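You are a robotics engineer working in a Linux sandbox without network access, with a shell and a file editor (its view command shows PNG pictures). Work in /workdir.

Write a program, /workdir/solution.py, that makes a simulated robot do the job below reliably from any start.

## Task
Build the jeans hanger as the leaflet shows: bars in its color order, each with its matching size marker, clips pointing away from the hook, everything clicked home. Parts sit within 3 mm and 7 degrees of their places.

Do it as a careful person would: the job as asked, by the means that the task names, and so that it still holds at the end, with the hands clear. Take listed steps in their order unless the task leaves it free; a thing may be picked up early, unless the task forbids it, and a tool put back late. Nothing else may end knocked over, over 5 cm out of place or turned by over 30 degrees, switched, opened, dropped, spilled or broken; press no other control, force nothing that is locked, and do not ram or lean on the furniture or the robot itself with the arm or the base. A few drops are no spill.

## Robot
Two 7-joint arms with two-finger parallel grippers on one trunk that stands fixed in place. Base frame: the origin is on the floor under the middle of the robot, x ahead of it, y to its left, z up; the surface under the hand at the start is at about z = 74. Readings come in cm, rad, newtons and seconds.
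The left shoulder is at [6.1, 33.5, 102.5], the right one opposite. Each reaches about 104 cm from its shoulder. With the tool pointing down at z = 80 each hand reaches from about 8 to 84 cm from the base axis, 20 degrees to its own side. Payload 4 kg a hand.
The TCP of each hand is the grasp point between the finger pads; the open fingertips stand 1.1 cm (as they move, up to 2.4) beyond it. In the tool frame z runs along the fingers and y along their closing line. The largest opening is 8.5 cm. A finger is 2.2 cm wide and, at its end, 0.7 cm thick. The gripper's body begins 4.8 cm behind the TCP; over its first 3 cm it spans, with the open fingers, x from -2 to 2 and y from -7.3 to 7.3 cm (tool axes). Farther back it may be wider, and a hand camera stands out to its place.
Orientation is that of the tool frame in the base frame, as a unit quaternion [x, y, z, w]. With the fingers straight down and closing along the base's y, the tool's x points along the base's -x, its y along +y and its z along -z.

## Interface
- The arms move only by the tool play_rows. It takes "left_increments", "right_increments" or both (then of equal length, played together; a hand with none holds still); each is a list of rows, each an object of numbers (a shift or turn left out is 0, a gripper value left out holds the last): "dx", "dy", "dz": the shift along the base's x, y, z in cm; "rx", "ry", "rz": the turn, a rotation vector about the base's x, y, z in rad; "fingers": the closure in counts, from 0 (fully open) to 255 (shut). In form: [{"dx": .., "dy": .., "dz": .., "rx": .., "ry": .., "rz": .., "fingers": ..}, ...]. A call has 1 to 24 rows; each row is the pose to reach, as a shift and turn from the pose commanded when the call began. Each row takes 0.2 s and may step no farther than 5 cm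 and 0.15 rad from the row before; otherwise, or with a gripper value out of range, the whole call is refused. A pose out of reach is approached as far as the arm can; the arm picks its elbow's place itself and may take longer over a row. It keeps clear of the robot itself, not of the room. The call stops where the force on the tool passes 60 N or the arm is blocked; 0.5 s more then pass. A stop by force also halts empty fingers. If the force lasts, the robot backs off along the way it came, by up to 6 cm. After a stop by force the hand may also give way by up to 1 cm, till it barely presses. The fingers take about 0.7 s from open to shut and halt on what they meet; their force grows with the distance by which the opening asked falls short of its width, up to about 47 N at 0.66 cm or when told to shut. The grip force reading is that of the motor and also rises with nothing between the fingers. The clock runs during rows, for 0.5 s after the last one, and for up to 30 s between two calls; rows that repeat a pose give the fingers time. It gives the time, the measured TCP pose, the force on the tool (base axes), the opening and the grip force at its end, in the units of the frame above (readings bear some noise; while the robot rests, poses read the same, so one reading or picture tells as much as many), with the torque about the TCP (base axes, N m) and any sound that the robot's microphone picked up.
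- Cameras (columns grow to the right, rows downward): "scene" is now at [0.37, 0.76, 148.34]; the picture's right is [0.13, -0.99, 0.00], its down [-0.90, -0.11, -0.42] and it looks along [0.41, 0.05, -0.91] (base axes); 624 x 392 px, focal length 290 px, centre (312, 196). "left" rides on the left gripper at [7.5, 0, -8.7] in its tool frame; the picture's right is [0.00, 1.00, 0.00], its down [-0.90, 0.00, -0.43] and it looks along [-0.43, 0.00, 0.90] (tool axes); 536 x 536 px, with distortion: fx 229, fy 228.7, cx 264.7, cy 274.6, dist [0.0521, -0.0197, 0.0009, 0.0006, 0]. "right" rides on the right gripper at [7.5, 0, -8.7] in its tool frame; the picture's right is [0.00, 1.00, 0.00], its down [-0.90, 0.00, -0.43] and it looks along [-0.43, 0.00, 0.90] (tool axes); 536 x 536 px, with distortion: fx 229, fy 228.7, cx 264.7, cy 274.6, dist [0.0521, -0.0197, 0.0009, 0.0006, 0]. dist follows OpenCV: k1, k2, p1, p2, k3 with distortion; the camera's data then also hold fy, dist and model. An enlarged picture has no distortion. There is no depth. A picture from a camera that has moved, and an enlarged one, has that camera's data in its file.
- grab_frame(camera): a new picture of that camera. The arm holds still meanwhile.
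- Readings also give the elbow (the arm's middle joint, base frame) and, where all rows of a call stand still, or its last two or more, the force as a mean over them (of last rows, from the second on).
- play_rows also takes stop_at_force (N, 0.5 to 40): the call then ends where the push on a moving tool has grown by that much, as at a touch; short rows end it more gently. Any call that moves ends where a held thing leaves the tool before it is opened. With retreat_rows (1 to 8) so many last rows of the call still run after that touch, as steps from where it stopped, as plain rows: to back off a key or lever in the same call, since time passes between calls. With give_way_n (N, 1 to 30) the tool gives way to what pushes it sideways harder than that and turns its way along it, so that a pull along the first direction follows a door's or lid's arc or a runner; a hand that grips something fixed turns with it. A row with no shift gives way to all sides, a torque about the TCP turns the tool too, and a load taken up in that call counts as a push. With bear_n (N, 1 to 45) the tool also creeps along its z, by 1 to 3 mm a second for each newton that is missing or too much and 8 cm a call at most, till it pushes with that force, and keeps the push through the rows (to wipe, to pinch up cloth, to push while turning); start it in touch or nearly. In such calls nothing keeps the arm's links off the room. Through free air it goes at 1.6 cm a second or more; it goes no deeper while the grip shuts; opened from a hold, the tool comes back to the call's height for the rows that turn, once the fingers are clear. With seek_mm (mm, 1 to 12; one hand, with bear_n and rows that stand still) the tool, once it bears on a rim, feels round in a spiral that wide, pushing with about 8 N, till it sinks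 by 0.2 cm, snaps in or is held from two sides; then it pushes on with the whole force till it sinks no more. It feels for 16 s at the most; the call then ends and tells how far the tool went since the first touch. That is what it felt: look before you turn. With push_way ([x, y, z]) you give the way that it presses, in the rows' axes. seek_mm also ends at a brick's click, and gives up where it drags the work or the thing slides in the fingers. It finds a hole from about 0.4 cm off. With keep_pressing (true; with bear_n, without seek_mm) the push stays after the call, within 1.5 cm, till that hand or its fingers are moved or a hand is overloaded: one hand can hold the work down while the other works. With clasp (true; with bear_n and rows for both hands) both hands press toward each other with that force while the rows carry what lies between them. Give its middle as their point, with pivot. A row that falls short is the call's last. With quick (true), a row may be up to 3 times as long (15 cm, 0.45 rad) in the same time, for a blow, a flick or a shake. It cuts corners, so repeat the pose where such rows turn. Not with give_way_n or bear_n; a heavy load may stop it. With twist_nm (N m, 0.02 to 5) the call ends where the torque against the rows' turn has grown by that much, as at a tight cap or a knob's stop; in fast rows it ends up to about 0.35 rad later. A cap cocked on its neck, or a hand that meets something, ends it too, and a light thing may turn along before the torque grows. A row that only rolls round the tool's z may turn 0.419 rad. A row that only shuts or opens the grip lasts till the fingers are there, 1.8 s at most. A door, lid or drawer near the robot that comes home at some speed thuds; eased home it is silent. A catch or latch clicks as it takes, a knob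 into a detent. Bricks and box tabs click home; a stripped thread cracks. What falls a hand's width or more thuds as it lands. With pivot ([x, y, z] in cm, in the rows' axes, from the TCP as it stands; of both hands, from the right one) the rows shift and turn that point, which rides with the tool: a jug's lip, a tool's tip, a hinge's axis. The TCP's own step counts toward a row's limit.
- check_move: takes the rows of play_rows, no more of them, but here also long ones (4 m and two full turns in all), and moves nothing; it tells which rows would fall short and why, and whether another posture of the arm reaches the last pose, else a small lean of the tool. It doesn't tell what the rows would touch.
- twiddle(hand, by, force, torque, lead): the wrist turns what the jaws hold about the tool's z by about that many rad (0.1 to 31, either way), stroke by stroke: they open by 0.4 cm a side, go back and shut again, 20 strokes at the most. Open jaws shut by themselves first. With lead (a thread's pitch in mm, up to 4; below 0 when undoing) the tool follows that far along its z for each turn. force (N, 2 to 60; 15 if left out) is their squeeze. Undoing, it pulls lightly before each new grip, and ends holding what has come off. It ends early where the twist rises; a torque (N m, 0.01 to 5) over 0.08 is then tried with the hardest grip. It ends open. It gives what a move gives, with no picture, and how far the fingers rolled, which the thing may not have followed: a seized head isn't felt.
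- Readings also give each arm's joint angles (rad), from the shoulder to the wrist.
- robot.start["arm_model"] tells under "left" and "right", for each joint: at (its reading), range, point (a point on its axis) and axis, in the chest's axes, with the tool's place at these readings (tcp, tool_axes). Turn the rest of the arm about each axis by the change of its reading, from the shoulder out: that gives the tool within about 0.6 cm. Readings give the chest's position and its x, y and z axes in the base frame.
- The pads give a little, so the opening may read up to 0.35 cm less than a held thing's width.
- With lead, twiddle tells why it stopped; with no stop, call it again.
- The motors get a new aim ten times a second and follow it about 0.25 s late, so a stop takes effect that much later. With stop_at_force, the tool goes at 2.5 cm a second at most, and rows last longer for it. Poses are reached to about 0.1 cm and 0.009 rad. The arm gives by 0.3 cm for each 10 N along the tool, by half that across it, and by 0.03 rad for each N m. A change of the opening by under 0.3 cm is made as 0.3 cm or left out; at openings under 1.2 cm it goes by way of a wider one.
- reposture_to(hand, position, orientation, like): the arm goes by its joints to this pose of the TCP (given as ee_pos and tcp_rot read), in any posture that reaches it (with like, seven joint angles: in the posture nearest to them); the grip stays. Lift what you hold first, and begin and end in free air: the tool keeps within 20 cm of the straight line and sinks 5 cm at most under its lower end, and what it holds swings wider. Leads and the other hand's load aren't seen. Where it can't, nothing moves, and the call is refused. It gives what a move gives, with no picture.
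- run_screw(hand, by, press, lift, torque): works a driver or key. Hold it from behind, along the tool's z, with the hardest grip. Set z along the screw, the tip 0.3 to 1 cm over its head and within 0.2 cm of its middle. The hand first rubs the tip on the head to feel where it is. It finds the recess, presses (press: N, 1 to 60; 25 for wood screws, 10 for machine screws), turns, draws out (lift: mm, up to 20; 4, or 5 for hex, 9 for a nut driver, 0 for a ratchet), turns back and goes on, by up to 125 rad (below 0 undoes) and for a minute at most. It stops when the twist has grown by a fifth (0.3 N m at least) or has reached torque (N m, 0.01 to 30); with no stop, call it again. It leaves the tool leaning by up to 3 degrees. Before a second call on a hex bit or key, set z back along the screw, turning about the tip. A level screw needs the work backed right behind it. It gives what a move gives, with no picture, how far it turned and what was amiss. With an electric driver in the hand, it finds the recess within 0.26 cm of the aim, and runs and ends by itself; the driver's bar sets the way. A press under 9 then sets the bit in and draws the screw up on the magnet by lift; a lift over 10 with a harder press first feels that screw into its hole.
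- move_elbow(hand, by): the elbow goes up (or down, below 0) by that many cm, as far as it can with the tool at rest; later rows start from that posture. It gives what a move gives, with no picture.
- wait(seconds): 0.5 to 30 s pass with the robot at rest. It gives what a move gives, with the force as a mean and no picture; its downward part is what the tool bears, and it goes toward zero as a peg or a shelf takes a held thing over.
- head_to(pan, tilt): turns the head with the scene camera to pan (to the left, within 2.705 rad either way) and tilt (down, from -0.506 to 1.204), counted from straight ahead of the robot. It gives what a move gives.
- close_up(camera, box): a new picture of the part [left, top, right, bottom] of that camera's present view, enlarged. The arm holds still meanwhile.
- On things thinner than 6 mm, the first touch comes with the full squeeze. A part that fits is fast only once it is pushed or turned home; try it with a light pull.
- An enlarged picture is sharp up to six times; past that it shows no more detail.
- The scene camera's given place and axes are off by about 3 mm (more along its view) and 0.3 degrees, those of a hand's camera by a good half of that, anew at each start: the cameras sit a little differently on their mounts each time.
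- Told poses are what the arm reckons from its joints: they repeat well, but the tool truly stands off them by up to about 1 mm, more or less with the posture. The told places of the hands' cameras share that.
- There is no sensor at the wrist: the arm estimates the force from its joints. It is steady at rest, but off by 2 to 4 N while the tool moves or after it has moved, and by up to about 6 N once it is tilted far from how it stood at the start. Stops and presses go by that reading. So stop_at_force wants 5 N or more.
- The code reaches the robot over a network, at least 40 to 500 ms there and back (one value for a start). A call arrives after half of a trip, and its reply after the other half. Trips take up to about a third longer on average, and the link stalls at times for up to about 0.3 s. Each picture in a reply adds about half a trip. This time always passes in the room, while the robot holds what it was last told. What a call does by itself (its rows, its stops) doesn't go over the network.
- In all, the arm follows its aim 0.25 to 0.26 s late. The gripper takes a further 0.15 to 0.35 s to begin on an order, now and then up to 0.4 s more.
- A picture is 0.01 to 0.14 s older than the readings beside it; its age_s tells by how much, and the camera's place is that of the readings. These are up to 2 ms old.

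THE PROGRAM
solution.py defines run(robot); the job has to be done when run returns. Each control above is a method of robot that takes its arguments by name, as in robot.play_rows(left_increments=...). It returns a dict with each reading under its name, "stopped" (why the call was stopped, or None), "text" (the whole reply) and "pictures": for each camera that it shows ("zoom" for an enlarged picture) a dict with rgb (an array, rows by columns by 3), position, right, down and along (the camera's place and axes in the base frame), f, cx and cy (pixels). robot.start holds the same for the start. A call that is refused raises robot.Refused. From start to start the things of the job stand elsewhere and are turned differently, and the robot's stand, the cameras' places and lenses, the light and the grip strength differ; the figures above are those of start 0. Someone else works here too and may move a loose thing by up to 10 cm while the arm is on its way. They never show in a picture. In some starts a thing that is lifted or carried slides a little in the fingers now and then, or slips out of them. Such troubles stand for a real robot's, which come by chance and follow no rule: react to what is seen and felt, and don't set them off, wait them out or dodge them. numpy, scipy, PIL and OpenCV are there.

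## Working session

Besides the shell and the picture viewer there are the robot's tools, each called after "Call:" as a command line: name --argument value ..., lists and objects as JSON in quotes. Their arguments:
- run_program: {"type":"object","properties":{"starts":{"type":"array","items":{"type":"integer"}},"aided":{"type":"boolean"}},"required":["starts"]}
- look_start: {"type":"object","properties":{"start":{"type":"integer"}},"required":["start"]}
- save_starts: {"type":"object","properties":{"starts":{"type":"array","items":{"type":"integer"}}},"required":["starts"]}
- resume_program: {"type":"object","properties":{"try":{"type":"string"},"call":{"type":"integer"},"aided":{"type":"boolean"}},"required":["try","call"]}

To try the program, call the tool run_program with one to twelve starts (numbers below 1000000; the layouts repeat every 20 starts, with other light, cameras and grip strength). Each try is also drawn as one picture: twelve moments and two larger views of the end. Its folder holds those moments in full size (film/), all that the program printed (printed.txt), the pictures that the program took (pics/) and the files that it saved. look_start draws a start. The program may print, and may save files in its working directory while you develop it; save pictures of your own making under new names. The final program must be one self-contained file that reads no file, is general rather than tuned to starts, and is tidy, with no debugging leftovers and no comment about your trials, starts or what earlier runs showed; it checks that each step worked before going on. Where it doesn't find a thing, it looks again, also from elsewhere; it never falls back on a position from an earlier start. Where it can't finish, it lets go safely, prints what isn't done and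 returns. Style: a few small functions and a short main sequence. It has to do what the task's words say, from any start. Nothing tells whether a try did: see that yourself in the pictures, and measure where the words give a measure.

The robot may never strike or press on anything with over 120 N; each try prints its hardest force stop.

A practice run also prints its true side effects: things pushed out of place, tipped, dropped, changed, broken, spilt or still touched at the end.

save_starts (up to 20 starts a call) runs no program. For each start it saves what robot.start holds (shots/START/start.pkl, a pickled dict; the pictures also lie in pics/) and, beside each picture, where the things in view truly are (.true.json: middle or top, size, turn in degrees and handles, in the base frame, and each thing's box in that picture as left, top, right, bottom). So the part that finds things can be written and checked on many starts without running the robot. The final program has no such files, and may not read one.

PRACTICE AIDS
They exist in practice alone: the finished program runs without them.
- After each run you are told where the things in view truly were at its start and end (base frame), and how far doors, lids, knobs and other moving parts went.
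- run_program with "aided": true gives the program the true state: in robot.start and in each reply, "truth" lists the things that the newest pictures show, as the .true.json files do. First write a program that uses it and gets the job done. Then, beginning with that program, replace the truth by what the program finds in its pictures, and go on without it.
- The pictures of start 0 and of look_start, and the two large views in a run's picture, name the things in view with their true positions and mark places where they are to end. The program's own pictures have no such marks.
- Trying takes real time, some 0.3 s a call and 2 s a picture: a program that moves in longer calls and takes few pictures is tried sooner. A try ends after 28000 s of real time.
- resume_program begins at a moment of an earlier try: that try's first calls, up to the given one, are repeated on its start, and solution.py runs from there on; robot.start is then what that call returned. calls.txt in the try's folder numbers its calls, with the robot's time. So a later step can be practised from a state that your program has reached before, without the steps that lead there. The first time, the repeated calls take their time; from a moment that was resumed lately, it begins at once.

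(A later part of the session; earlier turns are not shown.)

```bash
cd /workdir; ls; wc -l src/*.py dev/*.py; cat dev/build.sh
```

```text
dev
pics
runs
shots
solution.py
src
start0
   105 src/a_geometry.py
   190 src/b_camera.py
    98 src/c_parts.py
   240 src/d_arm.py
   142 src/e_find.py
   162 src/f_bench.py
   173 src/g_plan.py
   168 src/h_move.py
   329 src/i_build.py
    42 dev/chaos.py
    30 dev/data.py
   166 dev/debug.py
    23 dev/e1.py
    41 dev/e2.py
    22 dev/e3.py
    24 dev/e4.py
    38 dev/e5.py
    40 dev/e6.py
    27 dev/e7.py
    44 dev/e8.py
    18 dev/e9.py
    41 dev/explib.py
    42 dev/explib2.py
    42 dev/explib3.py
    16 dev/f1.py
    46 dev/f2.py
    19 dev/f3.py
    16 dev/f4.py
    36 dev/f5.py
    45 dev/fitdims.py
    27 dev/kin.py
    15 dev/meas.py
    20 dev/mont.py
     7 dev/p1.py
    19 dev/p2.py
  1551 dev/solution_016.py
    18 dev/t_held.py
    24 dev/t_look.py
    13 dev/t_look2.py
    14 dev/t_near.py
    13 dev/t_opts.py
    36 dev/t_plan.py
    17 dev/t_reach.py
    16 dev/t_replan.py
     6 dev/t_roll.py
     8 dev/t_stand.py
    40 dev/t_survey.py
    11 dev/t_wire.py
    14 dev/t_wire2.py
    12 dev/topview.py
    25 dev/x_reach.py
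  4331 total
#!/bin/bash
# usage: dev/build.sh out.py extra files...
out=$1; shift
cat /workdir/src/[a-z]_*.py "$@" > $out
```

```bash
cd /workdir; cat src/a_geometry.py src/b_camera.py src/c_parts.py
```

```text
import collections
import contextlib
import functools
import itertools

import cv2
import numpy as np
from scipy.sparse.csgraph import connected_components
from scipy.spatial import cKDTree
from scipy.spatial.transform import Rotation

X, Y, Z = np.eye(3)


# ---------------------------------------------------------------- poses (4 x 4 matrices, cm and rad)

def pose(position=(0, 0, 0), turn=(0, 0, 0)):
    matrix = np.eye(4)
    turn = np.asarray(turn, float)
    matrix[:3, :3] = turn if turn.ndim == 2 else cv2.Rodrigues(turn)[0]
    matrix[:3, 3] = position
    return matrix


def inverse(matrix):
    return pose(-matrix[:3, 3] @ matrix[:3, :3], matrix[:3, :3].T)


def apply(matrix, points):
    return np.asarray(points) @ matrix[:3, :3].T + matrix[:3, 3]


def turn_between(start, end):
    return Rotation.from_matrix(end[:3, :3] @ start[:3, :3].T).as_rotvec()


def nudged(matrix, shift=(0, 0, 0), turn=(0, 0, 0), about=None):
    """The pose turned about a point (its own origin if none is given) and shifted, in the outer axes."""
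    about = matrix[:3, 3] if about is None else about
    return pose(about + shift, turn) @ pose(-about) @ matrix


def unit(vectors):
    return vectors / np.maximum(np.linalg.norm(vectors, axis=-1, keepdims=True), 1e-9)


# ---------------------------------------------------------------- shapes

NOTHING = np.zeros((0, 8, 3))
FACES = np.array([[0, 1, 2], [4, 5, 6], [0, 1, 5], [1, 2, 6], [2, 3, 7], [3, 0, 4]])
EDGES = np.array([[i + a, (i + 1) % 4 + a, a // 4, 2 + i] for a in (0, 4) for i in range(4)]
                 + [[i, i + 4, 2 + i, 2 + (i - 1) % 4] for i in range(4)])


def prism(outline, low, high, axis=2):
    """The eight corners of a four-sided outline drawn out along an axis."""
    return np.vstack([np.insert(np.array(outline, float), axis, level, axis=1) for level in (low, high)])


def box(x0, x1, y0, y1, z0, z1):
    return prism([(x0, y0), (x1, y0), (x1, y1), (x0, y1)], z0, z1)


def planes_of(blocks):
    a, b, c = (blocks[:, FACES[:, i]] for i in range(3))
    normals = unit(np.cross(b - a, c - a))
    normals *= np.sign(np.sum(normals * (a - blocks.mean(1, keepdims=True)), -1, keepdims=True))
    return normals, np.sum(normals * a, -1)


def depth_outside(planes, points):
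    """For each point and block, about how far the point lies outside it (below 0: inside)."""
    normals, offsets = planes
    return ((points @ normals.reshape(-1, 3).T).reshape(len(points), -1, 6) - offsets).max(2)


def ray_blocked(planes, points, ends):
    normals, offsets = planes
    flat, shape = normals.reshape(-1, 3).T, (len(points), -1, 6)
    room = offsets - (points @ flat).reshape(shape)
    speed = ((ends - points) @ flat).reshape(shape)
    when = room / np.where(np.abs(speed) < 1e-9, 1e-9, speed)
    enter = np.where(speed <= -1e-9, when, 0).max(2)
    return (np.maximum(enter, 0) < np.where(speed > -1e-9, when, 1).min(2)).any(1)


class Shape:
    """A rigid body made of convex blocks, with points along its outer edges."""

    def __init__(self, blocks, spacing, bevel=0.0, only=lambda x, y, z: True):
        self.blocks, self.bevel = np.array(blocks), bevel
        self.planes = planes_of(self.blocks)
        self.corners = self.blocks.reshape(-1, 3)
        self.middle = (self.corners.min(0) + self.corners.max(0)) / 2
        samples = []
        for block, normals in zip(self.blocks, self.planes[0]):
            for i, j, first, second in EDGES:
                count = max(1, round(np.linalg.norm(block[j] - block[i]) / spacing))
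                samples += [np.r_[block[i] + t * (block[j] - block[i]), normals[first], normals[second]]
                            for t in (np.arange(count) + 0.5) / count]
        samples = np.array(samples)
        points, first, second = samples[:, :3], samples[:, 3:6], samples[:, 6:9]
        outer = np.all([depth_outside(self.planes, points + 0.02 * (a * first + b * second)).min(1) > 0
                        for a, b in ((1, 1), (1, -1), (-1, 1))], axis=0) & only(*points.T)
        self.points, self.first, self.second = points[outer], first[outer], second[outer]


# ---------------------------------------------------------------- pictures, and fitting shapes to them

# Colours as log(red / green) and log(blue / green).
PALETTE = {"board": (0.2, -0.29), "grey": (0.01, -0.04), "pink": (0.37, 0.08), "purple": (0.27, 0.45),
           "teal": (-0.62, -0.07), "yellow": (0.17, -0.78), "blue": (-0.35, 0.3), "red": (1.0, -0.1),
           "orange": (0.65, -0.8), "green": (-0.6, -0.6)}


def ramp(values, low, high):
    return np.clip((values - low) / (high - low), 0, 1)


def sample(image, pixels, border=cv2.BORDER_REPLICATE):
    pixels = np.float32(pixels)
    return cv2.remap(image, pixels[..., 0], pixels[..., 1], cv2.INTER_LINEAR, borderMode=border)


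def filled(size, outlines):
    mask = np.zeros(size, np.uint8)
    for corners in outlines:
        cv2.fillConvexPoly(mask, cv2.convexHull(np.int32(np.round(corners * 8))), 1, shift=3)
    return mask


class View:
    """An undistorted picture. `mount` corrects the told camera pose and is shared by a camera's views."""

    def __init__(self, picture, mount):
        self.rgb, self.mount = np.ascontiguousarray(picture["rgb"]), mount
        axes = np.column_stack([picture[k] for k in ("right", "down", "along")])
        self.told = pose(picture["position"], Rotation.from_matrix(axes).as_matrix())
        self.f, self.centre = picture["f"], np.array([picture["cx"], picture["cy"]]) - 0.5
        self.size = np.array(self.rgb.shape[1::-1])
        self.tone = cv2.GaussianBlur(np.sqrt(self.rgb.astype(np.float32) / 255 + 0.01), (0, 0), 0.8)
        self.screens = NOTHING

    @property
    def pose(self):
        return self.told @ self.mount

    def pixels(self, points):
        local = apply(inverse(self.pose), points)
        return self.centre + self.f * local[..., :2] / np.maximum(local[..., 2:], 0.5)

    def on_level(self, points, height):
        """Where the lines of sight through these points meet a level plane."""
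        eye = self.pose[:3, 3]
        return eye + (points - eye) * (height - eye[2]) / (points - eye)[..., 2:]

    def scale(self, point):
        """Pixels per cm at that point."""
        return self.f / max(apply(inverse(self.pose), point)[2], 0.5)

    def holds(self, pixels, margin=3):
        return np.all((pixels >= margin) & (pixels < self.size - margin - 1), axis=-1)

    def outline(self, blocks):
        return filled(self.size[::-1], self.pixels(blocks))

    def edges(self):
        """The direction across each sharp edge, as given by `doubled`, and zero elsewhere."""
        slopes = np.stack([cv2.Sobel(self.tone, -1, *axis, scale=0.25) for axis in ((1, 0), (0, 1))], -1)
        slope = np.take_along_axis(slopes, np.linalg.norm(slopes, axis=-1).argmax(2)[..., None, None], 2)[:, :, 0]
        crest = cv2.Canny(*np.int16(1e4 * np.moveaxis(slope, -1, 0)), 100, 160, L2gradient=True) > 0
        return np.float32(doubled(slope) * (crest * ramp(np.linalg.norm(slope, axis=-1), 0, 0.035))[..., None])

    def colours(self):
        """For each colour, how much each pixel looks like it (0 to 1). The hand's own pixels look like none."""
        free = 1 - self.outline(self.screens)
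        rgb = cv2.GaussianBlur(self.rgb.astype(np.float32), (0, 0), 0.8) + 8
        hue, light = np.log(rgb[..., ::2] / rgb[..., 1:2]), rgb.max(2)
        palette = np.float32(list(PALETTE.values()))
        cast = hue[::6, ::6, None] - palette[:2]
        ground = (np.linalg.norm(cast, axis=-1) < 0.16) & (free & (light > light.mean() / 2))[::6, ::6, None].astype(bool)
        hue -= np.median(np.vstack([cast[ground], np.zeros((50, 2))]), 0)
        light /= np.percentile(np.r_[light[::6, ::6][ground.any(2)], light.mean()], 60)
        distance = np.sum((hue[..., None, :] - palette) ** 2, -1)
        distance[..., 0] += 0.12 * ramp(light, 1.2, 1.4)
        weights = np.exp((distance.min(-1, keepdims=True) - distance) / 0.03)
        hues = dict(zip(PALETTE, np.moveaxis(weights / weights.sum(-1, keepdims=True), -1, 0)))
        looks = {name: look * ramp(light, 0.15, 0.3) for name, look in hues.items()}
        looks["white"] = hues["grey"] * ramp(light, 0.55, 0.8)
        looks["black"] = ramp(light, 0.85, 0.3) * (1 - (1 - hues["grey"]) * ramp(light, 0.25, 0.45))
        return {name: np.float32(look * free) for name, look in looks.items()}


def doubled(directions):
    """Unit directions in the picture with their angles doubled, so that opposite ones are alike."""
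    x, y = np.moveaxis(unit(directions), -1, 0)
    return np.stack([x * x - y * y, 2 * x * y], -1)


def seen_edges(view, shape, place, others):
    """The shape's edge points that the view shows: places, directions, outward sides and which are outlines."""
    eye = apply(inverse(place), view.pose[:3, 3])
    sight = unit(eye - shape.points)
    facing = np.array([np.sum(sight * shape.first, 1), np.sum(sight * shape.second, 1)])
    out, along = shape.first + shape.second, np.cross(shape.first, shape.second)
    across = unit(np.cross(along, sight))
    across *= np.sign(np.sum(across * out, 1, keepdims=True) + 1e-9)
    rim = facing.min(0) < 0.04
    corner = out / (1 + np.sum(shape.first * shape.second, 1, keepdims=True))
    points = apply(place, shape.points + shape.bevel * (np.where(rim[:, None], across, unit(out)) - corner))
    keep = np.flatnonzero((facing.max(0) > 0.04) & view.holds(view.pixels(points)))
    for blocks in (apply(place, shape.blocks), view.screens, *others):
        if len(keep) and len(blocks):
            starts = apply(place, shape.points[keep] + 0.01 * out[keep])
            keep = keep[~ray_blocked(planes_of(blocks), starts, view.pose[:3, 3])]
    return points[keep], along[keep] @ place[:3, :3].T, across[keep] @ place[:3, :3].T, rim[keep]


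def find_edges(image, pixels, normals, span):
    """Searches across predicted edges for the image's own: their offsets in pixels and their contrasts.

    In an image of one channel only edges count that fall along the normal."""
    steps = np.arange(-span - 2, span + 3)
    line = pixels[:, None] + steps[:, None] * normals[:, None]
    sideways = normals[:, None, ::-1] * (1.5, -1.5)
    profile = sum(sample(image, line + k * sideways) for k in (-1, 0, 1)) / 3
    fall = profile[:, :-2] - profile[:, 2:]
    slope = np.linalg.norm(fall, axis=2) if image.ndim == 3 else np.maximum(fall, 0) / 3
    before, here, after = slope[:, :-2], slope[:, 1:-1], slope[:, 2:]
    merit = np.where((here >= before) & (here > after), np.sqrt(here), 0) * np.exp(-(steps[2:-2] / span) ** 2)
    pick = np.arange(len(pixels)), merit.argmax(1)
    bend = np.minimum(before[pick] - 2 * here[pick] + after[pick], -1e-6)
    offset = steps[2:-2][pick[1]] + np.clip(0.5 * (before[pick] - after[pick]) / bend, -0.5, 0.5)
    return offset, np.where(merit[pick] > 0, here[pick], 0)


def edge_terms(view, shape, place, reach, colour, others):
    """Per edge point: how its misfit changes with the pose, the misfit in cm, a weight, and whether it fits.

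    With a colour only the outline of that colour is sought."""
    points, along, across, rim = seen_edges(view, shape, place, others)
    if len(points) < 10:
        return np.zeros((1, 6)), np.zeros(1), np.zeros(1), np.zeros(1, bool)
    pixels, scale = view.pixels(points), view.scale(points.mean(0))
    normals = unit(view.pixels(points + 0.01 * along) - pixels)[:, ::-1] * (1, -1)
    slopes = np.stack([np.sum((view.pixels(points + 0.01 * e) - pixels) * normals, 1) for e in (X, Y, Z)], 1)
    outward = np.sign(np.sum(slopes * across, 1, keepdims=True))
    normals, slopes = normals * outward, slopes * outward * 100 / scale
    span = max(2, round(reach * scale))
    offset, contrast = find_edges(view.colours[colour] if colour else view.tone, pixels, normals, span)
    weight = ramp(contrast, 0.012, 0.07) * np.where(rim, 1, 0 if colour else 0.5)
    weight /= (1 + (offset / ((0.7 if colour else 0.4) * span)) ** 2) * (0.05 ** 2 + (1.5 / scale) ** 2)
    fits = (np.abs(offset) < 0.5 + 0.03 * scale) & (contrast > 0.015)
    return np.hstack([slopes, np.cross(points - apply(place, shape.middle), slopes)]), offset / scale, weight, fits


Fit = collections.namedtuple("Fit", "place share merit")
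NO_FIT = Fit(np.eye(4), 0, -np.inf)


def fit(views, shape, place, colour=None, slack=(1, 1, 0.5, 0.3, 0.3, 0.3), others=(), widest=0.7, axes=np.eye(3)):
    """Moves a shape onto its edges in the views, first onto the outline of its colour if one is given.

    `slack` is how far the guess may be off along and about the `axes` (cm, rad). Gives the pose, the share of the
    edges that fit, and a merit that grows with their number."""
    guess, basis = place, np.kron(np.eye(2), axes)
    stiffness = basis / np.square(slack) @ basis.T
    for reach in (0.7, 0.5, 0.35, 0.25, 0.2, 0.15, 0.1, 0.08, 0.06):
        if reach > widest:
            continue
        terms = [edge_terms(view, shape, place, reach, colour if reach > 0.2 else None, others) for view in views]
        slopes, offsets, weights, fits = map(np.concatenate, zip(*terms))
        middle = apply(place, shape.middle)
        drift = np.r_[middle - apply(guess, shape.middle), turn_between(guess, place)]
        damping = np.diag([30, 30, 300, 300, 300, 100]) * (reach > 0.4)
        step = np.linalg.solve(stiffness + damping + slopes.T @ (slopes * weights[:, None]),
                               slopes.T @ (weights * offsets) - stiffness @ drift)
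        place = nudged(place, step[:3], step[3:], middle)
    return Fit(place, fits.mean(), np.sum(fits - 0.55))


def best_fit(views, shape, guesses, enough=0.9, **options):
    """The best fit from several guesses; the later ones are only tried while none is good enough."""
    best = NO_FIT
    for guess in guesses:
        best = max(best, fit(views, shape, guess, **options), key=lambda result: result.merit)
        if best.share >= enough:
            break
    return best


def around(place, distance):
    return [place] + [nudged(place, distance * np.array([np.cos(a), np.sin(a), 0])) for a in np.arange(8) * np.pi * 0.75]


# ---------------------------------------------------------------- the kit
# Each part's axes are those it has in the built hanger: x away from the hook, y along the bars, z up from its foot.

POCKETS = -7.15 + 7.5 * np.arange(4)
COLLARS = (1.22, 7.23, 9.67)
CLIP_SEAT = 8.45


def mirrored(blocks):
    return blocks + [block * (1, -1, 1) for block in blocks]


def frame_blocks():
    ends = np.r_[-9.15, np.add.outer(POCKETS, (-0.65, 0.65)).ravel(), 17.35]
    side = [box(-17.35, -13.15, 1.15, 2.2, 0.4, 1.6), box(-17.35, -16.5, 0.37, 1.15, 0.4, 1.6),
            prism([(-14.95, 2.2), (-13.15, 2.2), (-9.15, 12.8), (-10.9, 12.8)], 0, 1.6),
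            prism([(-10.9, 12.8), (-9.15, 12.8), (-9.15, 14.7), (-10.15, 14.7)], 0, 1.6),
            box(-9.15, 17.35, 14.05, 14.7, 0, 1.6), box(-9.15, 17.35, 12.8, 14.05, 0, 0.8)]
    side += [box(a, b, 12.8, 14.05, 0.8, 1.6) for a, b in ends.reshape(-1, 2)]
    return mirrored(side) + [box(-17.35, -13.15, -2.2, 2.2, 0, 0.4), box(-14, -13.15, -1.15, 1.15, 0.4, 1.6),
                             box(-17.35, -16.5, -0.37, 0.37, 0.4, 0.8)]


def saddle_blocks(half, top):
    return [box(-half, -0.65, -1, 1, 0, 1.6), box(0.65, half, -1, 1, 0, 1.6), box(-half, half, -1, 1, 1.6, top)]


def wire_blocks():
    path = np.array([(-1.2, 0), (-3.1, 0), (-3.9, 1.5), (-4.9, 2.5), (-6.15, 2.8), (-7.4, 2.5), (-8.45, 1.65),
                     (-9, 0.5), (-9, -0.8), (-8.4, -1.95), (-7.35, -2.7), (-6.5, -2.8)])
    sides = 0.18 * unit(np.diff(path, axis=0))[:, ::-1] * (1, -1)
    return [prism([a + s, b + s, b - s, a - s], 0.65, 1.0) for a, b, s in zip(path, path[1:], sides)]


def patch(normal, middle, printed):
    steps = np.linspace(-0.5, 0.5, 11)
    return normal, np.array([middle + a * Y + b * np.cross(normal, Y) for a in steps for b in steps]), printed


Grip = collections.namedtuple("Grip", "across spot width")


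class Kind(Shape):
    """A kind of part.

    `grips` are the closing lines, pad places and widths by which it can be held (the first seats it), `drop` is how
    far it sinks past the rim of its seat, `rests` are the ways it can lie other than upright, and `leans` the ways it
    tilts when it lies on something. `wire` are blocks that are too thin and shiny to show its colour, and `faces` are
    patches (normal, points, whether printed) that tell its look-alike sides apart."""

    def __init__(self, name, blocks, spacing, bevel, grips=(), drop=0, rests=(), leans=0.33 * np.array([X, -X, Y, -Y]),
                 twofold=False, wire=(), faces=()):
        super().__init__(blocks, spacing, bevel)
        self.name, self.grips, self.drop, self.faces = name, [Grip(*grip) for grip in grips], drop, faces
        self.rests, self.leans = [pose(turn=np.radians(turn)) for turn in [(0, 0, 0), *rests]], leans
        self.flips = [np.eye(4), pose(turn=np.pi * Z)][:1 + twofold]
        self.wired = Shape([*blocks, *wire], spacing, bevel) if wire else self
        self.cloud = Shape([*blocks, *wire], 0.5).points
        self.length = np.ptp(self.corners, axis=0).max()

    def lying(self, attitude, spot, level):
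        """The pose in this attitude with the part's middle over the spot and its lowest corner on the level."""
        middle, lowest = apply(attitude, self.middle), apply(attitude, self.corners)[:, 2].min()
        return nudged(attitude, (spot[0] - middle[0], spot[1] - middle[1], level - lowest))

    def can_rest(self, place):
        return any((rest @ flip)[2, :3] @ place[2, :3] > 0.9 for rest in self.rests for flip in self.flips)

    def steadiness(self, place):
        """About how far the part may be tipped from this resting pose before it falls over."""
        sizes, upright = np.ptp(self.corners, axis=0), np.abs(place[2, :3]).argmax()
        return np.arctan2(np.delete(sizes, upright).min(), sizes[upright])

    def settled(self, place):
        """The pose turned onto the side that is nearest to lying flat, and the angle of that turn."""
        up = max([*place[:3, :3].T, *-place[:3, :3].T], key=lambda axis: axis[2])
        angle = np.arccos(min(up[2], 1))
        return nudged(place, turn=angle * unit(np.cross(up, Z)), about=apply(place, self.middle)), angle


FRAME = Kind("frame", frame_blocks(), 0.2, 0.05)
HOOK = Kind("hook", [box(-1.2, 1.2, -1.1, 1.1, 0.1, 2.2), box(-6.45, -5.55, -3.25, -2.35, 0.3, 1.2)], 0.1, 0.01,
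            grips=[(Y, (0, 0, 2.0), 2.2)], drop=1.1, wire=wire_blocks())
BAR = Kind("bar", [box(-0.6, 0.6, -14, 14, 0, 1.2)]
           + mirrored([box(-0.76, 0.76, y - 0.14, y + 0.14, 0, 1.4) for y in COLLARS]), 0.15, 0.12,
           grips=[(X, (0, 3.2, 1.0), 1.2)], drop=0.8, leans=(0.08 * X, -0.08 * X, 0.78 * Y), twofold=True)
COLLARED = Shape(BAR.blocks, 0.04, 0.05, only=lambda x, y, z: np.abs(np.abs(y) - CLIP_SEAT) < 1.7)
CLIP = Kind("clip", saddle_blocks(1.2, 2.4) + [prism([(1.2, 0), (4.6, 0), (4.6, 0.77), (1.2, 0.47)], -1, 1, 1),
                                               prism([(1.2, 1.84), (4.6, 0.87), (4.6, 1.39), (1.2, 2.4)], -1, 1, 1)],
            0.12, 0.08, grips=[(X, (1.7, 0, 1.15), 5.8), (X, (1.7, 0, 1.5), 5.8), (Z, (0.3, 0, 1.2), 2.4),
                               (Y, (0.4, 0, 1.4), 2.0), (Y, (2.5, 0, 1.2), 2.0)],
            drop=1.8, rests=[(90, 0, 0), (-90, 0, 0), (0, 180, 0), (0, 163, 0), (0, -90, 0)])
MARKER = Kind("marker", saddle_blocks(1.15, 2.2), 0.1, 0.08,
              grips=[(X, (0, 0, 1.15), 2.3), (X, (0, 0, 1.5), 2.3), (Y, (0, 0, 1.4), 2.0), (Z, (0, 0, 1.1), 2.2)],
              drop=1.8, rests=[(90, 0, 0), (0, 90, 0), (180, 0, 0)], twofold=True,
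              faces=[patch(Z, (0, 0, 2.2), True), patch(X, (1.15, 0, 1.1), False), patch(-X, (-1.15, 0, 1.1), False)])
```

```bash
cd /workdir; cat src/d_arm.py src/e_find.py
```

```text
# ---------------------------------------------------------------- cameras and arms

WIDE_OPEN = 8.5
DOWN = np.diag([-1.0, 1.0, -1.0])
UPPER_ARM, FOREARM, WRIST = 42.0, 31.4, np.array([0, 0, -31.0])
WRIST_BLOCKS = np.array([box(-5.3, 4.5, -4.5, 4.5, -36, -8.5), box(4.5, 9.8, -2.5, 2.5, -14, -7.8), box(4.5, 7.7, -4.5, 4.5, -17, -14)])


def tool_pose(position, yaw, lean=(0, 0, 0)):
    """The tool pointing down, turned by yaw and then leaning about a level axis."""
    return pose(position, lean) @ pose(turn=yaw * Z) @ pose(turn=DOWN)


def yaw_and_lean(tool):
    axis = np.cross(-Z, tool[:3, 2])
    lean = unit(axis) * np.arctan2(np.linalg.norm(axis), -tool[2, 2])
    across = pose(turn=-lean) @ tool[:, 0]
    return np.arctan2(-across[1], -across[0]), lean


def wrapped(angle):
    return (angle + np.pi) % (2 * np.pi) - np.pi


def fingertip(gap):
    """How far the fingertips stand beyond the TCP."""
    return np.sqrt(5.75 ** 2 - (gap / 2 - 0.57) ** 2) - 3.32


def closure(gap):
    return float(np.interp(gap, [0, 1.11, 2.51, 4.51, 5.83, 8.53], [255, 220, 180, 120, 80, 0]))


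def hand_blocks(gap):
    """The pads, fingers and palm in the tool's axes."""
    tip, y = fingertip(gap), gap / 2
    finger = [box(-1.15, 1.15, y - 0.03, y + 0.78, tip - 3.8, tip + 0.03),
              prism([(y, tip - 0.5), (y + 1.45, tip - 0.5), (y + 1.9, tip - 3.8), (y, tip - 3.8)], -0.8, 0.8, 0),
              prism([(y - 0.1, tip - 3.7), (y + 3.3, tip - 3.7), (7.3, -8), (0.5, -8)], -2, 2, 0)]
    return np.array(mirrored(finger) + [box(-2, 2, -4, 4, -9, -4.7)])


def pad_outline(gap):
    """The edges of the finger pads that the hand's camera sees against the table."""
    tip, side = fingertip(gap) - 0.08, gap / 2

    def clear(x, y, z):
        inner = np.abs(y) < side + 0.01
        return (z > tip - 0.6) & ~(inner & (x > 0.89)) | inner & (x < -1.09) & (z > tip - 2.5)

    return Shape(mirrored([box(-1.1, 0.9, side, side + 0.75, tip - 3.75, tip)]), 0.05, only=clear)


class Camera:
    def __init__(self, robot, name, picture, carrier=np.eye(4)):
        self.robot, self.name, self.mount = robot, name, np.eye(4)
        self.whole = View(picture, self.mount)
        self.offset = inverse(carrier) @ self.whole.told

    def close_up(self, points=None, carrier=np.eye(4)):
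        """An enlarged picture of the part of the view that holds these points."""
        size = self.whole.size
        low, high = np.zeros(2), size
        if points is not None:
            self.whole.told = carrier @ self.offset
            pixels = np.clip(self.whole.pixels(np.reshape(points, (-1, 3))), 0, size)
            half = size * np.clip(np.max(np.ptp(pixels, axis=0) / size), 1 / 6, 1) / 2
            middle = np.clip((pixels.min(0) + pixels.max(0)) / 2, half, size - half)
            low, high = middle - half, middle + half
        reply = self.robot.close_up(camera=self.name, box=[int(round(edge)) for edge in (*low, *high)])
        return View(reply["pictures"]["zoom"], self.mount)

    def correct(self, view, seen, true):
        """Corrects the mount by a thing that the view shows at another pose than its true one."""
        self.mount[:] = inverse(view.told) @ true @ inverse(seen) @ view.pose


class Arm:
    """`aim` is the commanded pose, `part` what the hand holds and `hold` that part's pose in the tool's axes.

    An arm that is `aloft` stands high over the table, where it moves by its joints. `tried` lists the tool's poses in
    the grasps that it has set out for since the last part was fitted."""

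    def __init__(self, robot, side):
        self.robot, self.side, self.sign = robot, side, 1 if side == "left" else -1
        self.shoulder = np.add(robot.start["chest position"], robot.start["arm_model"][side]["point"][1])
        self.read(robot.start)
        self.aim, self.clicked, self.aloft, self.parked = self.pose, False, True, False
        self.part, self.hold, self.tried = None, None, []
        self.camera = Camera(robot, side, robot.start["pictures"][side], self.pose)

    def read(self, reply):
        turn = Rotation.from_quat(reply[self.side + "_tcp_rot"]).as_matrix()
        self.pose = pose(reply[self.side + "_ee_pos"], turn)
        self.gap, self.push = reply[self.side + "_finger_gap"], reply[self.side + "_force"][2]
        self.roll = -self.sign * reply[self.side + "_joint angles"][6]

    def look(self, points=None):
        view = self.camera.close_up(points, self.pose)
        view.screens = apply(self.pose, hand_blocks(self.gap))
        return view

    def rows(self, poses, **more):
        steps = [np.r_[p[:3, 3] - self.aim[:3, 3], turn_between(self.aim, p)].tolist() for p in poses]
        rows = [dict(zip(("dx", "dy", "dz", "rx", "ry", "rz"), step), **more) for step in steps]
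        return {self.side + "_increments": rows}

    def play(self, poses, gap=None, **options):
        """Plays the poses as rows and tells whether they all ran."""
        fingers = {} if gap is None else {"fingers": closure(gap)}
        for first in range(0, len(poses), 20):
            batch = poses[first:first + 20]
            reply = self.robot.play_rows(**self.rows(batch, **fingers), **options)
            self.read(reply)
            note('played', self, reply, options)
            self.clicked |= "snap" in reply["text"]
            self.aim = self.pose if reply["stopped"] or "bear_n" in options else batch[-1]
            if reply["stopped"]:
                return False
        return True

    def heading(self, tool):
        reach = tool[:3, 3] - self.shoulder
        return np.arctan2(reach[1], reach[0])

    def twist(self, tool):
        """About how far the wrist is rolled from the middle of its range in this pose."""
        return wrapped(yaw_and_lean(tool)[0] - self.heading(tool) - np.pi)

    def upright(self, tool):
        """The pose without its lean, drawn in toward the shoulder as far as the arm needs for that."""
        plumb, outward = tool_pose(tool[:3, 3], yaw_and_lean(tool)[0]), unit((tool[:3, 3] - self.shoulder) * (1, 1, 0))
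        return nudged(plumb, -max(self.span(plumb) - 68, 0) * outward)

    def leg(self, start, goal, step, turn):
        """Poses after the start up to the goal, turning the way that the wrist's range allows.

        Wide turns are made upright, since a leaning wrist may wind itself up in them."""
        (yaw, lean), (last_yaw, last_lean) = yaw_and_lean(start), yaw_and_lean(goal)
        spin = wrapped(last_yaw - yaw)
        if abs(spin) > 0.5:
            spin = self.heading(goal) - self.heading(start) + self.twist(goal) - self.twist(start)
        if abs(spin) > 0.8 and np.linalg.norm([lean, last_lean]) > 0.1:
            stops = [start, self.upright(start), self.upright(goal), goal]
            return [tool for pair in zip(stops, stops[1:]) for tool in self.leg(*pair, step, turn)]
        shift, tilt = goal[:3, 3] - start[:3, 3], last_lean - lean
        count = int(max(np.linalg.norm(shift) / step, np.hypot(spin, np.linalg.norm(tilt)) / turn)) + 1
        return [tool_pose(start[:3, 3] + t * shift, yaw + t * spin, lean + t * tilt) for t in np.arange(1, count + 1) / count]

    def path(self, goals, step=4.5, turn=0.135):
        return [tool for pair in zip([self.aim, *goals], goals) for tool in self.leg(*pair, step, turn)]

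    def move(self, *goals, gap=None, step=4.5, **options):
        """A move through free air; tells whether the last goal was reached."""
        ran = self.play(self.path(goals, step), gap, **options)
        miss = np.linalg.norm(self.pose[:3, 3] - self.aim[:3, 3]) + 15 * np.linalg.norm(turn_between(self.aim, self.pose))
        if miss > 0.4:
            self.aim = self.pose
        return ran and miss < 2

    def swing(self, goal):
        """Goes by the joints, into the posture with the elbow up and the shoulder facing the work."""
        like = [-self.sign * self.heading(goal), 0.4, 0, 1.3, 0, 1.3, -self.sign * self.twist(goal)]
        reply = self.robot.reposture_to(hand=self.side, position=goal[:3, 3].tolist(), like=like,
                                        orientation=Rotation.from_matrix(goal[:3, :3]).as_quat().tolist())
        self.read(reply)
        note('played', self, reply, {'swing': 1})
        self.aim, self.parked = self.pose, False
        return not reply["stopped"]

    def settle(self, goal):
        """Corrects the commanded pose until the measured one is at the goal."""
        for _ in range(6):
            shift, turn = goal[:3, 3] - self.pose[:3, 3], turn_between(self.pose, goal)
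            if np.linalg.norm(shift * (1, 1, 0.3)) < 0.04 and np.linalg.norm(turn) < 0.004:
                break
            self.play([nudged(self.aim, 0.7 * shift, 0.7 * turn)])
        note('settled', _, shift, turn)

    def lower(self, depth, force, step=0.3, up=Z):
        """Goes down till the hand meets something, and tells whether it went all the way."""
        drops = np.linspace(0, depth, int(abs(depth) / step) + 2)[1:]
        return self.play([nudged(self.aim, -drop * up) for drop in drops], stop_at_force=force)

    def bear(self, force, **options):
        self.play([self.aim] * (1 if options else 8), bear_n=force, push_way=[0, 0, -1], **options)

    def span(self, tool):
        return np.linalg.norm(apply(tool, WRIST) - self.shoulder)

    def slant(self, tool):
        """How far the upper arm is from upright in this pose. Rows that take it through upright flip the shoulder."""
        span = self.span(tool)
        spread = np.arccos(min((UPPER_ARM ** 2 + span ** 2 - FOREARM ** 2) / (2 * UPPER_ARM * span), 1))
        return np.arccos((apply(tool, WRIST) - self.shoulder)[2] / span) - spread

    def strain(self, tool):
        """How near a pose is to the end of the arm's range: up to 0 with ease, past 1 hardly.

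        Across the body the elbow can't give way inward, so the wrist's range is shorter on one side."""
        twist, across, span = self.sign * self.twist(tool), -self.sign * self.heading(tool), self.span(tool)
        return max((max(twist, 1.2 * max(across - 0.4, 0) - twist) - 2.1) / 0.6, (across - 1) / 0.25, (33 - span) / 5, (span - 66) / 4)

    def in_range(self, tool):
        return self.strain(tool) < 1.3

    def effort(self, tool):
        """A cost for strain, for trying again, for a rolled wrist, for reaching across the body and for changing arms."""
        across = max(0, -self.sign * tool[1, 3])
        return 2 * max(self.strain(tool), 0) + 2 * self.tries(tool) + 0.1 * abs(self.twist(tool)) + 0.02 * across + 0.3 * self.parked

    def tries(self, tool):
        return sum(np.abs((tool - other) * (1, 1, 1, 0.15)).max() < 0.17 for other in self.tried)

    def askew(self):
        """Whether the wrist has left the posture that the plans reckon with."""
        return abs(self.roll - self.twist(self.pose)) > 1.1

    def reaches(self, *goals):
        """Asks the robot whether the arm gets through these poses."""
        return "every row is in reach" in self.robot.check_move(**self.rows(self.path(goals, 40, 0.7)))["text"]

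    def poses_for(self, place):
        """The tool's poses that bring the held part to this place."""
        return [place @ flip @ inverse(self.hold) for flip in self.part.kind.flips]

    def grip(self, gap):
        self.play([self.aim], gap)

    def calibrate(self):
        """Finds where the camera sits on the hand from the pads' edges, and tells whether it did."""
        view = self.camera.close_up(apply(self.pose, box(-2, 2, -self.gap / 2 - 1.5, self.gap / 2 + 1.5, -2, 3)), self.pose)
        guesses = [nudged(self.pose, 0.3 * way) for way in (0 * X, X, -X, Y, -Y, Z, -Z)]
        found = best_fit([view], pad_outline(self.gap), guesses, 0.97, slack=(0.3, 0.3, 0.3, 1e-3, 1e-3, 1e-3), widest=0.5)
        note(self.side, 'calibrate', found.share, (inverse(self.pose) @ found.place)[:3, 3])
        if found.share > 0.85:
            self.camera.correct(view, found.place, self.pose)
        return found.share > 0.85


# ---------------------------------------------------------------- finding parts in a picture

def level_grid(spot, radius, level, density):
    """Points on a level around a spot; the radius may differ along x and y."""
    xs, ys = (np.arange(-count, count + 1) / density for count in np.round(np.ones(2) * radius * density))
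    return np.stack(np.broadcast_arrays(spot[0] + xs[:, None], spot[1] + ys, level), -1)


def attitudes(kind, leans=()):
    step = min(0.22, 0.9 / kind.length + 0.02)
    for lean in [(0, 0, 0), *leans]:
        for rest in kind.rests:
            for yaw in np.arange(0, 2 * np.pi / (len(kind.flips) if rest[2, 2] ** 2 > 0.5 else 1), step):
                yield pose(turn=yaw * Z) @ pose(turn=lean) @ rest


def fringe(inside, scale, width):
    """A band round an outline, given its pixels per cm. Narrow hollows are left out, as they lie in shadow."""
    solid = cv2.morphologyEx(inside, cv2.MORPH_CLOSE, np.ones((2 * round(0.7 * scale) + 1,) * 2))
    return cv2.dilate(solid, np.ones((3, 3)), iterations=round(width * scale) + 1) - solid


def outline_matches(view, likeness, kind, spot, radius, level, leans=()):
    """For each attitude, the place near the spot where the part's outline matches best: (score, pose), best first."""
    density, half = np.clip(24 / kind.length + 1.5, 2, 60 / np.max(radius) + 2), 0.7 * kind.length + 2
    grid = level_grid(spot, np.add(radius, half), level + 1, density)
    blurred = cv2.GaussianBlur(likeness, (0, 0), max(0.3, 0.4 * view.scale(np.r_[spot[:2], level]) / density))
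    image = cv2.morphologyEx(sample(blurred, view.pixels(grid), cv2.BORDER_CONSTANT), cv2.MORPH_TOPHAT,
                             np.ones((round(6 * density), round(6 * density))))
    if image.max() < 0.4:
        return []
    size, matches = 2 * round(half * density) + 1, []
    for attitude in attitudes(kind, leans):
        place = kind.lying(attitude, spot, level)
        flat = view.on_level(apply(place, kind.blocks), level + 1)[..., 1::-1] - spot[1::-1]
        inside = filled((3 * size, 3 * size), 3 * (flat * density + size // 2) + 1)
        ring = fringe(inside, 3 * density, 0.37)
        template = cv2.resize(np.float32(inside / inside.sum() - ring / ring.sum()), (size, size),
                              interpolation=cv2.INTER_AREA) * 9
        _, score, _, (column, row) = cv2.minMaxLoc(cv2.matchTemplate(image, template, cv2.TM_CCORR))
        matches.append((score, kind.lying(attitude, grid[row + size // 2, column + size // 2], level)))
    return sorted(matches, key=lambda match: -match[0])


def angle_apart(kind, first, second):
    return min(np.linalg.norm(turn_between(first @ flip, second)) for flip in kind.flips)


def agreement(view, kind, colour, place):
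    """How well the part's outline at this pose covers the colour around it, from 0 to 1."""
    inside = view.outline(apply(place, kind.blocks))
    ring = fringe(inside, view.scale(place[:3, 3]), 0.25)
    free, likeness = view.outline(view.screens) == 0, view.colours[colour]
    return sum(sign * likeness[(mask > 0) & free].sum() / max(((mask > 0) & free).sum(), 1)
               for sign, mask in ((1, inside), (-1, ring)))


def rocked(kind, place, angle):
    return [nudged(place, turn=angle * axis, about=apply(place, kind.middle)) for axis in (0 * X, X, -X, Y, -Y)]


def edge_matches(view, shape, places):
    """Slides each pose a little to where its edges match the picture's best: (score, pose), best first."""
    scale = view.scale(places[0][:3, 3])
    shrink = min(1, 12 / scale)
    field = cv2.resize(view.edges, None, fx=shrink, fy=shrink, interpolation=cv2.INTER_AREA)
    field = cv2.GaussianBlur(field, (0, 0), 0.1 * scale * shrink) * 0.25 * scale
    shifts, matches = level_grid((0, 0), 0.7, 0, 12).reshape(-1, 3), []
    for place in places:
        points, along = (values[::2] for values in seen_edges(view, shape, place, ())[:2])
        if len(points) < 10:
            continue
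        pixels, middle = view.pixels(points), points.mean(0)
        moved = pixels + (view.pixels(middle + shifts) - view.pixels(middle))[:, None]
        seen = sample(field, (moved + 0.5) * shrink - 0.5, cv2.BORDER_CONSTANT)
        scores = -np.einsum("spc,pc->s", seen, doubled(view.pixels(points + 0.01 * along) - pixels)) - 0.15 * len(points)
        matches.append((scores.max(), nudged(place, shifts[scores.argmax()])))
    return sorted(matches, key=lambda match: -match[0])


def telltales(view, kind, place):
    """A merit for what tells look-alike poses apart: the wire, and which faces are printed and which blank."""
    sight = unit(apply(inverse(place), view.pose[:3, 3]))
    merit = 0 if kind.wired is kind else sum(score for score, _ in edge_matches(view, kind.wired, [place]))
    for normal, points, printed in kind.faces:
        if sight @ normal > 0.4:
            tones = sample(view.tone, view.pixels(apply(place, points))[None]).sum(-1)
            merit -= 60 * abs(ramp(tones.std() / tones.mean(), 0.02, 0.09) - printed)
    return merit


def identify(view, colour, kind, spot, level, known=(), uneven=False, last=None):
    """The attitude and pose that best explain the part near a spot, beside things whose blocks are known.

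    On `uneven` ground it may lean. `last` is a pose in which it was seen before."""
    likeness = view.colours[colour] * (1 - view.outline(np.concatenate([NOTHING, *known])))
    matches = outline_matches(view, likeness, kind, spot, 2, level, kind.leans if uneven else ())
    places, guesses = [place for score, place in matches[:300] if score > 0.6 * matches[0][0]], []
    for _, place in edge_matches(view, kind.wired, places) if places else ():
        if len(guesses) < 16 and all(angle_apart(kind, place, guess) > 0.8 / kind.length for guess in guesses):
            guesses.append(place)
    guesses += [] if last is None else [last]
    near = np.linalg.norm(view.pose[:3, 3] - spot) < 45
    tilt, best = 0.3 if uneven else 0.02 if near else 0.002, NO_FIT
    for _ in range(1 + uneven):
        for guess in guesses:
            found = fit([view], kind, guess, slack=(1, 1, 0.3 if near else 0.06, tilt, tilt, 0.3), others=known, widest=0.35)
            found = found._replace(merit=found.merit + telltales(view, kind, found.place))
            best = max(best, found, key=lambda result: result.merit)
        guesses = rocked(kind, best.place, 0.14) if guesses else ()
    return best


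def standing_points(views, lowest):
    """Points of whatever stands higher than `lowest`, from the first view's edges matched in the other views."""
    first, depths = views[0], 1 / np.linspace(1 / 14, 1 / 90, 130)
    pixels = np.stack(np.meshgrid(*map(np.arange, first.size)), -1)
    rays = np.float32(np.dstack([(pixels - first.centre) / first.f, np.ones(first.size[::-1])]))
    details = [view.tone - cv2.GaussianBlur(view.tone, (0, 0), 3) for view in views]
    costs = np.zeros((len(depths), *first.size[::-1]), np.float32)
    for cost, depth in zip(costs, depths):
        for view, detail in zip(views[1:], details[1:]):
            moved = sample(detail, view.pixels(apply(first.pose, depth * rays)))
            cost += cv2.blur(np.sum((moved - details[0]) ** 2, -1), (7, 7))
    best, least, edge = costs.argmin(0), costs.min(0), np.sum(details[0] ** 2, -1)
    rival = np.where(np.abs(np.arange(len(depths))[:, None, None] - best) > 4, costs, np.inf).min(0)
    texture = cv2.blur(edge, (7, 7))
    sure = (texture > 2e-4) & (edge > texture) & (least < 0.6 * texture) & (rival > 2 * least) & (best > 0)
    points = apply(first.pose, depths[best, None] * rays)[sure & (first.outline(first.screens) == 0)]
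    points = points[points[:, 2] > lowest]
    return points[cKDTree(points).query(points, 15)[0][:, -1] < 0.8]


def columns_under(points, ground):
    """Points on a grid of 1 cm that fill the room under these points. Those that float by themselves are left out."""
    tops = np.unique(np.round(points), axis=0)
    tree = cKDTree(tops)
    groups = connected_components(tree.sparse_distance_matrix(tree, 2.9))[1]
    tops = tops[np.isin(groups, groups[tops[:, 2] < ground + 12])]
    return np.unique(np.vstack([(tops - k * Z)[tops[:, 2] - k > ground] for k in range(40)]), axis=0)
```

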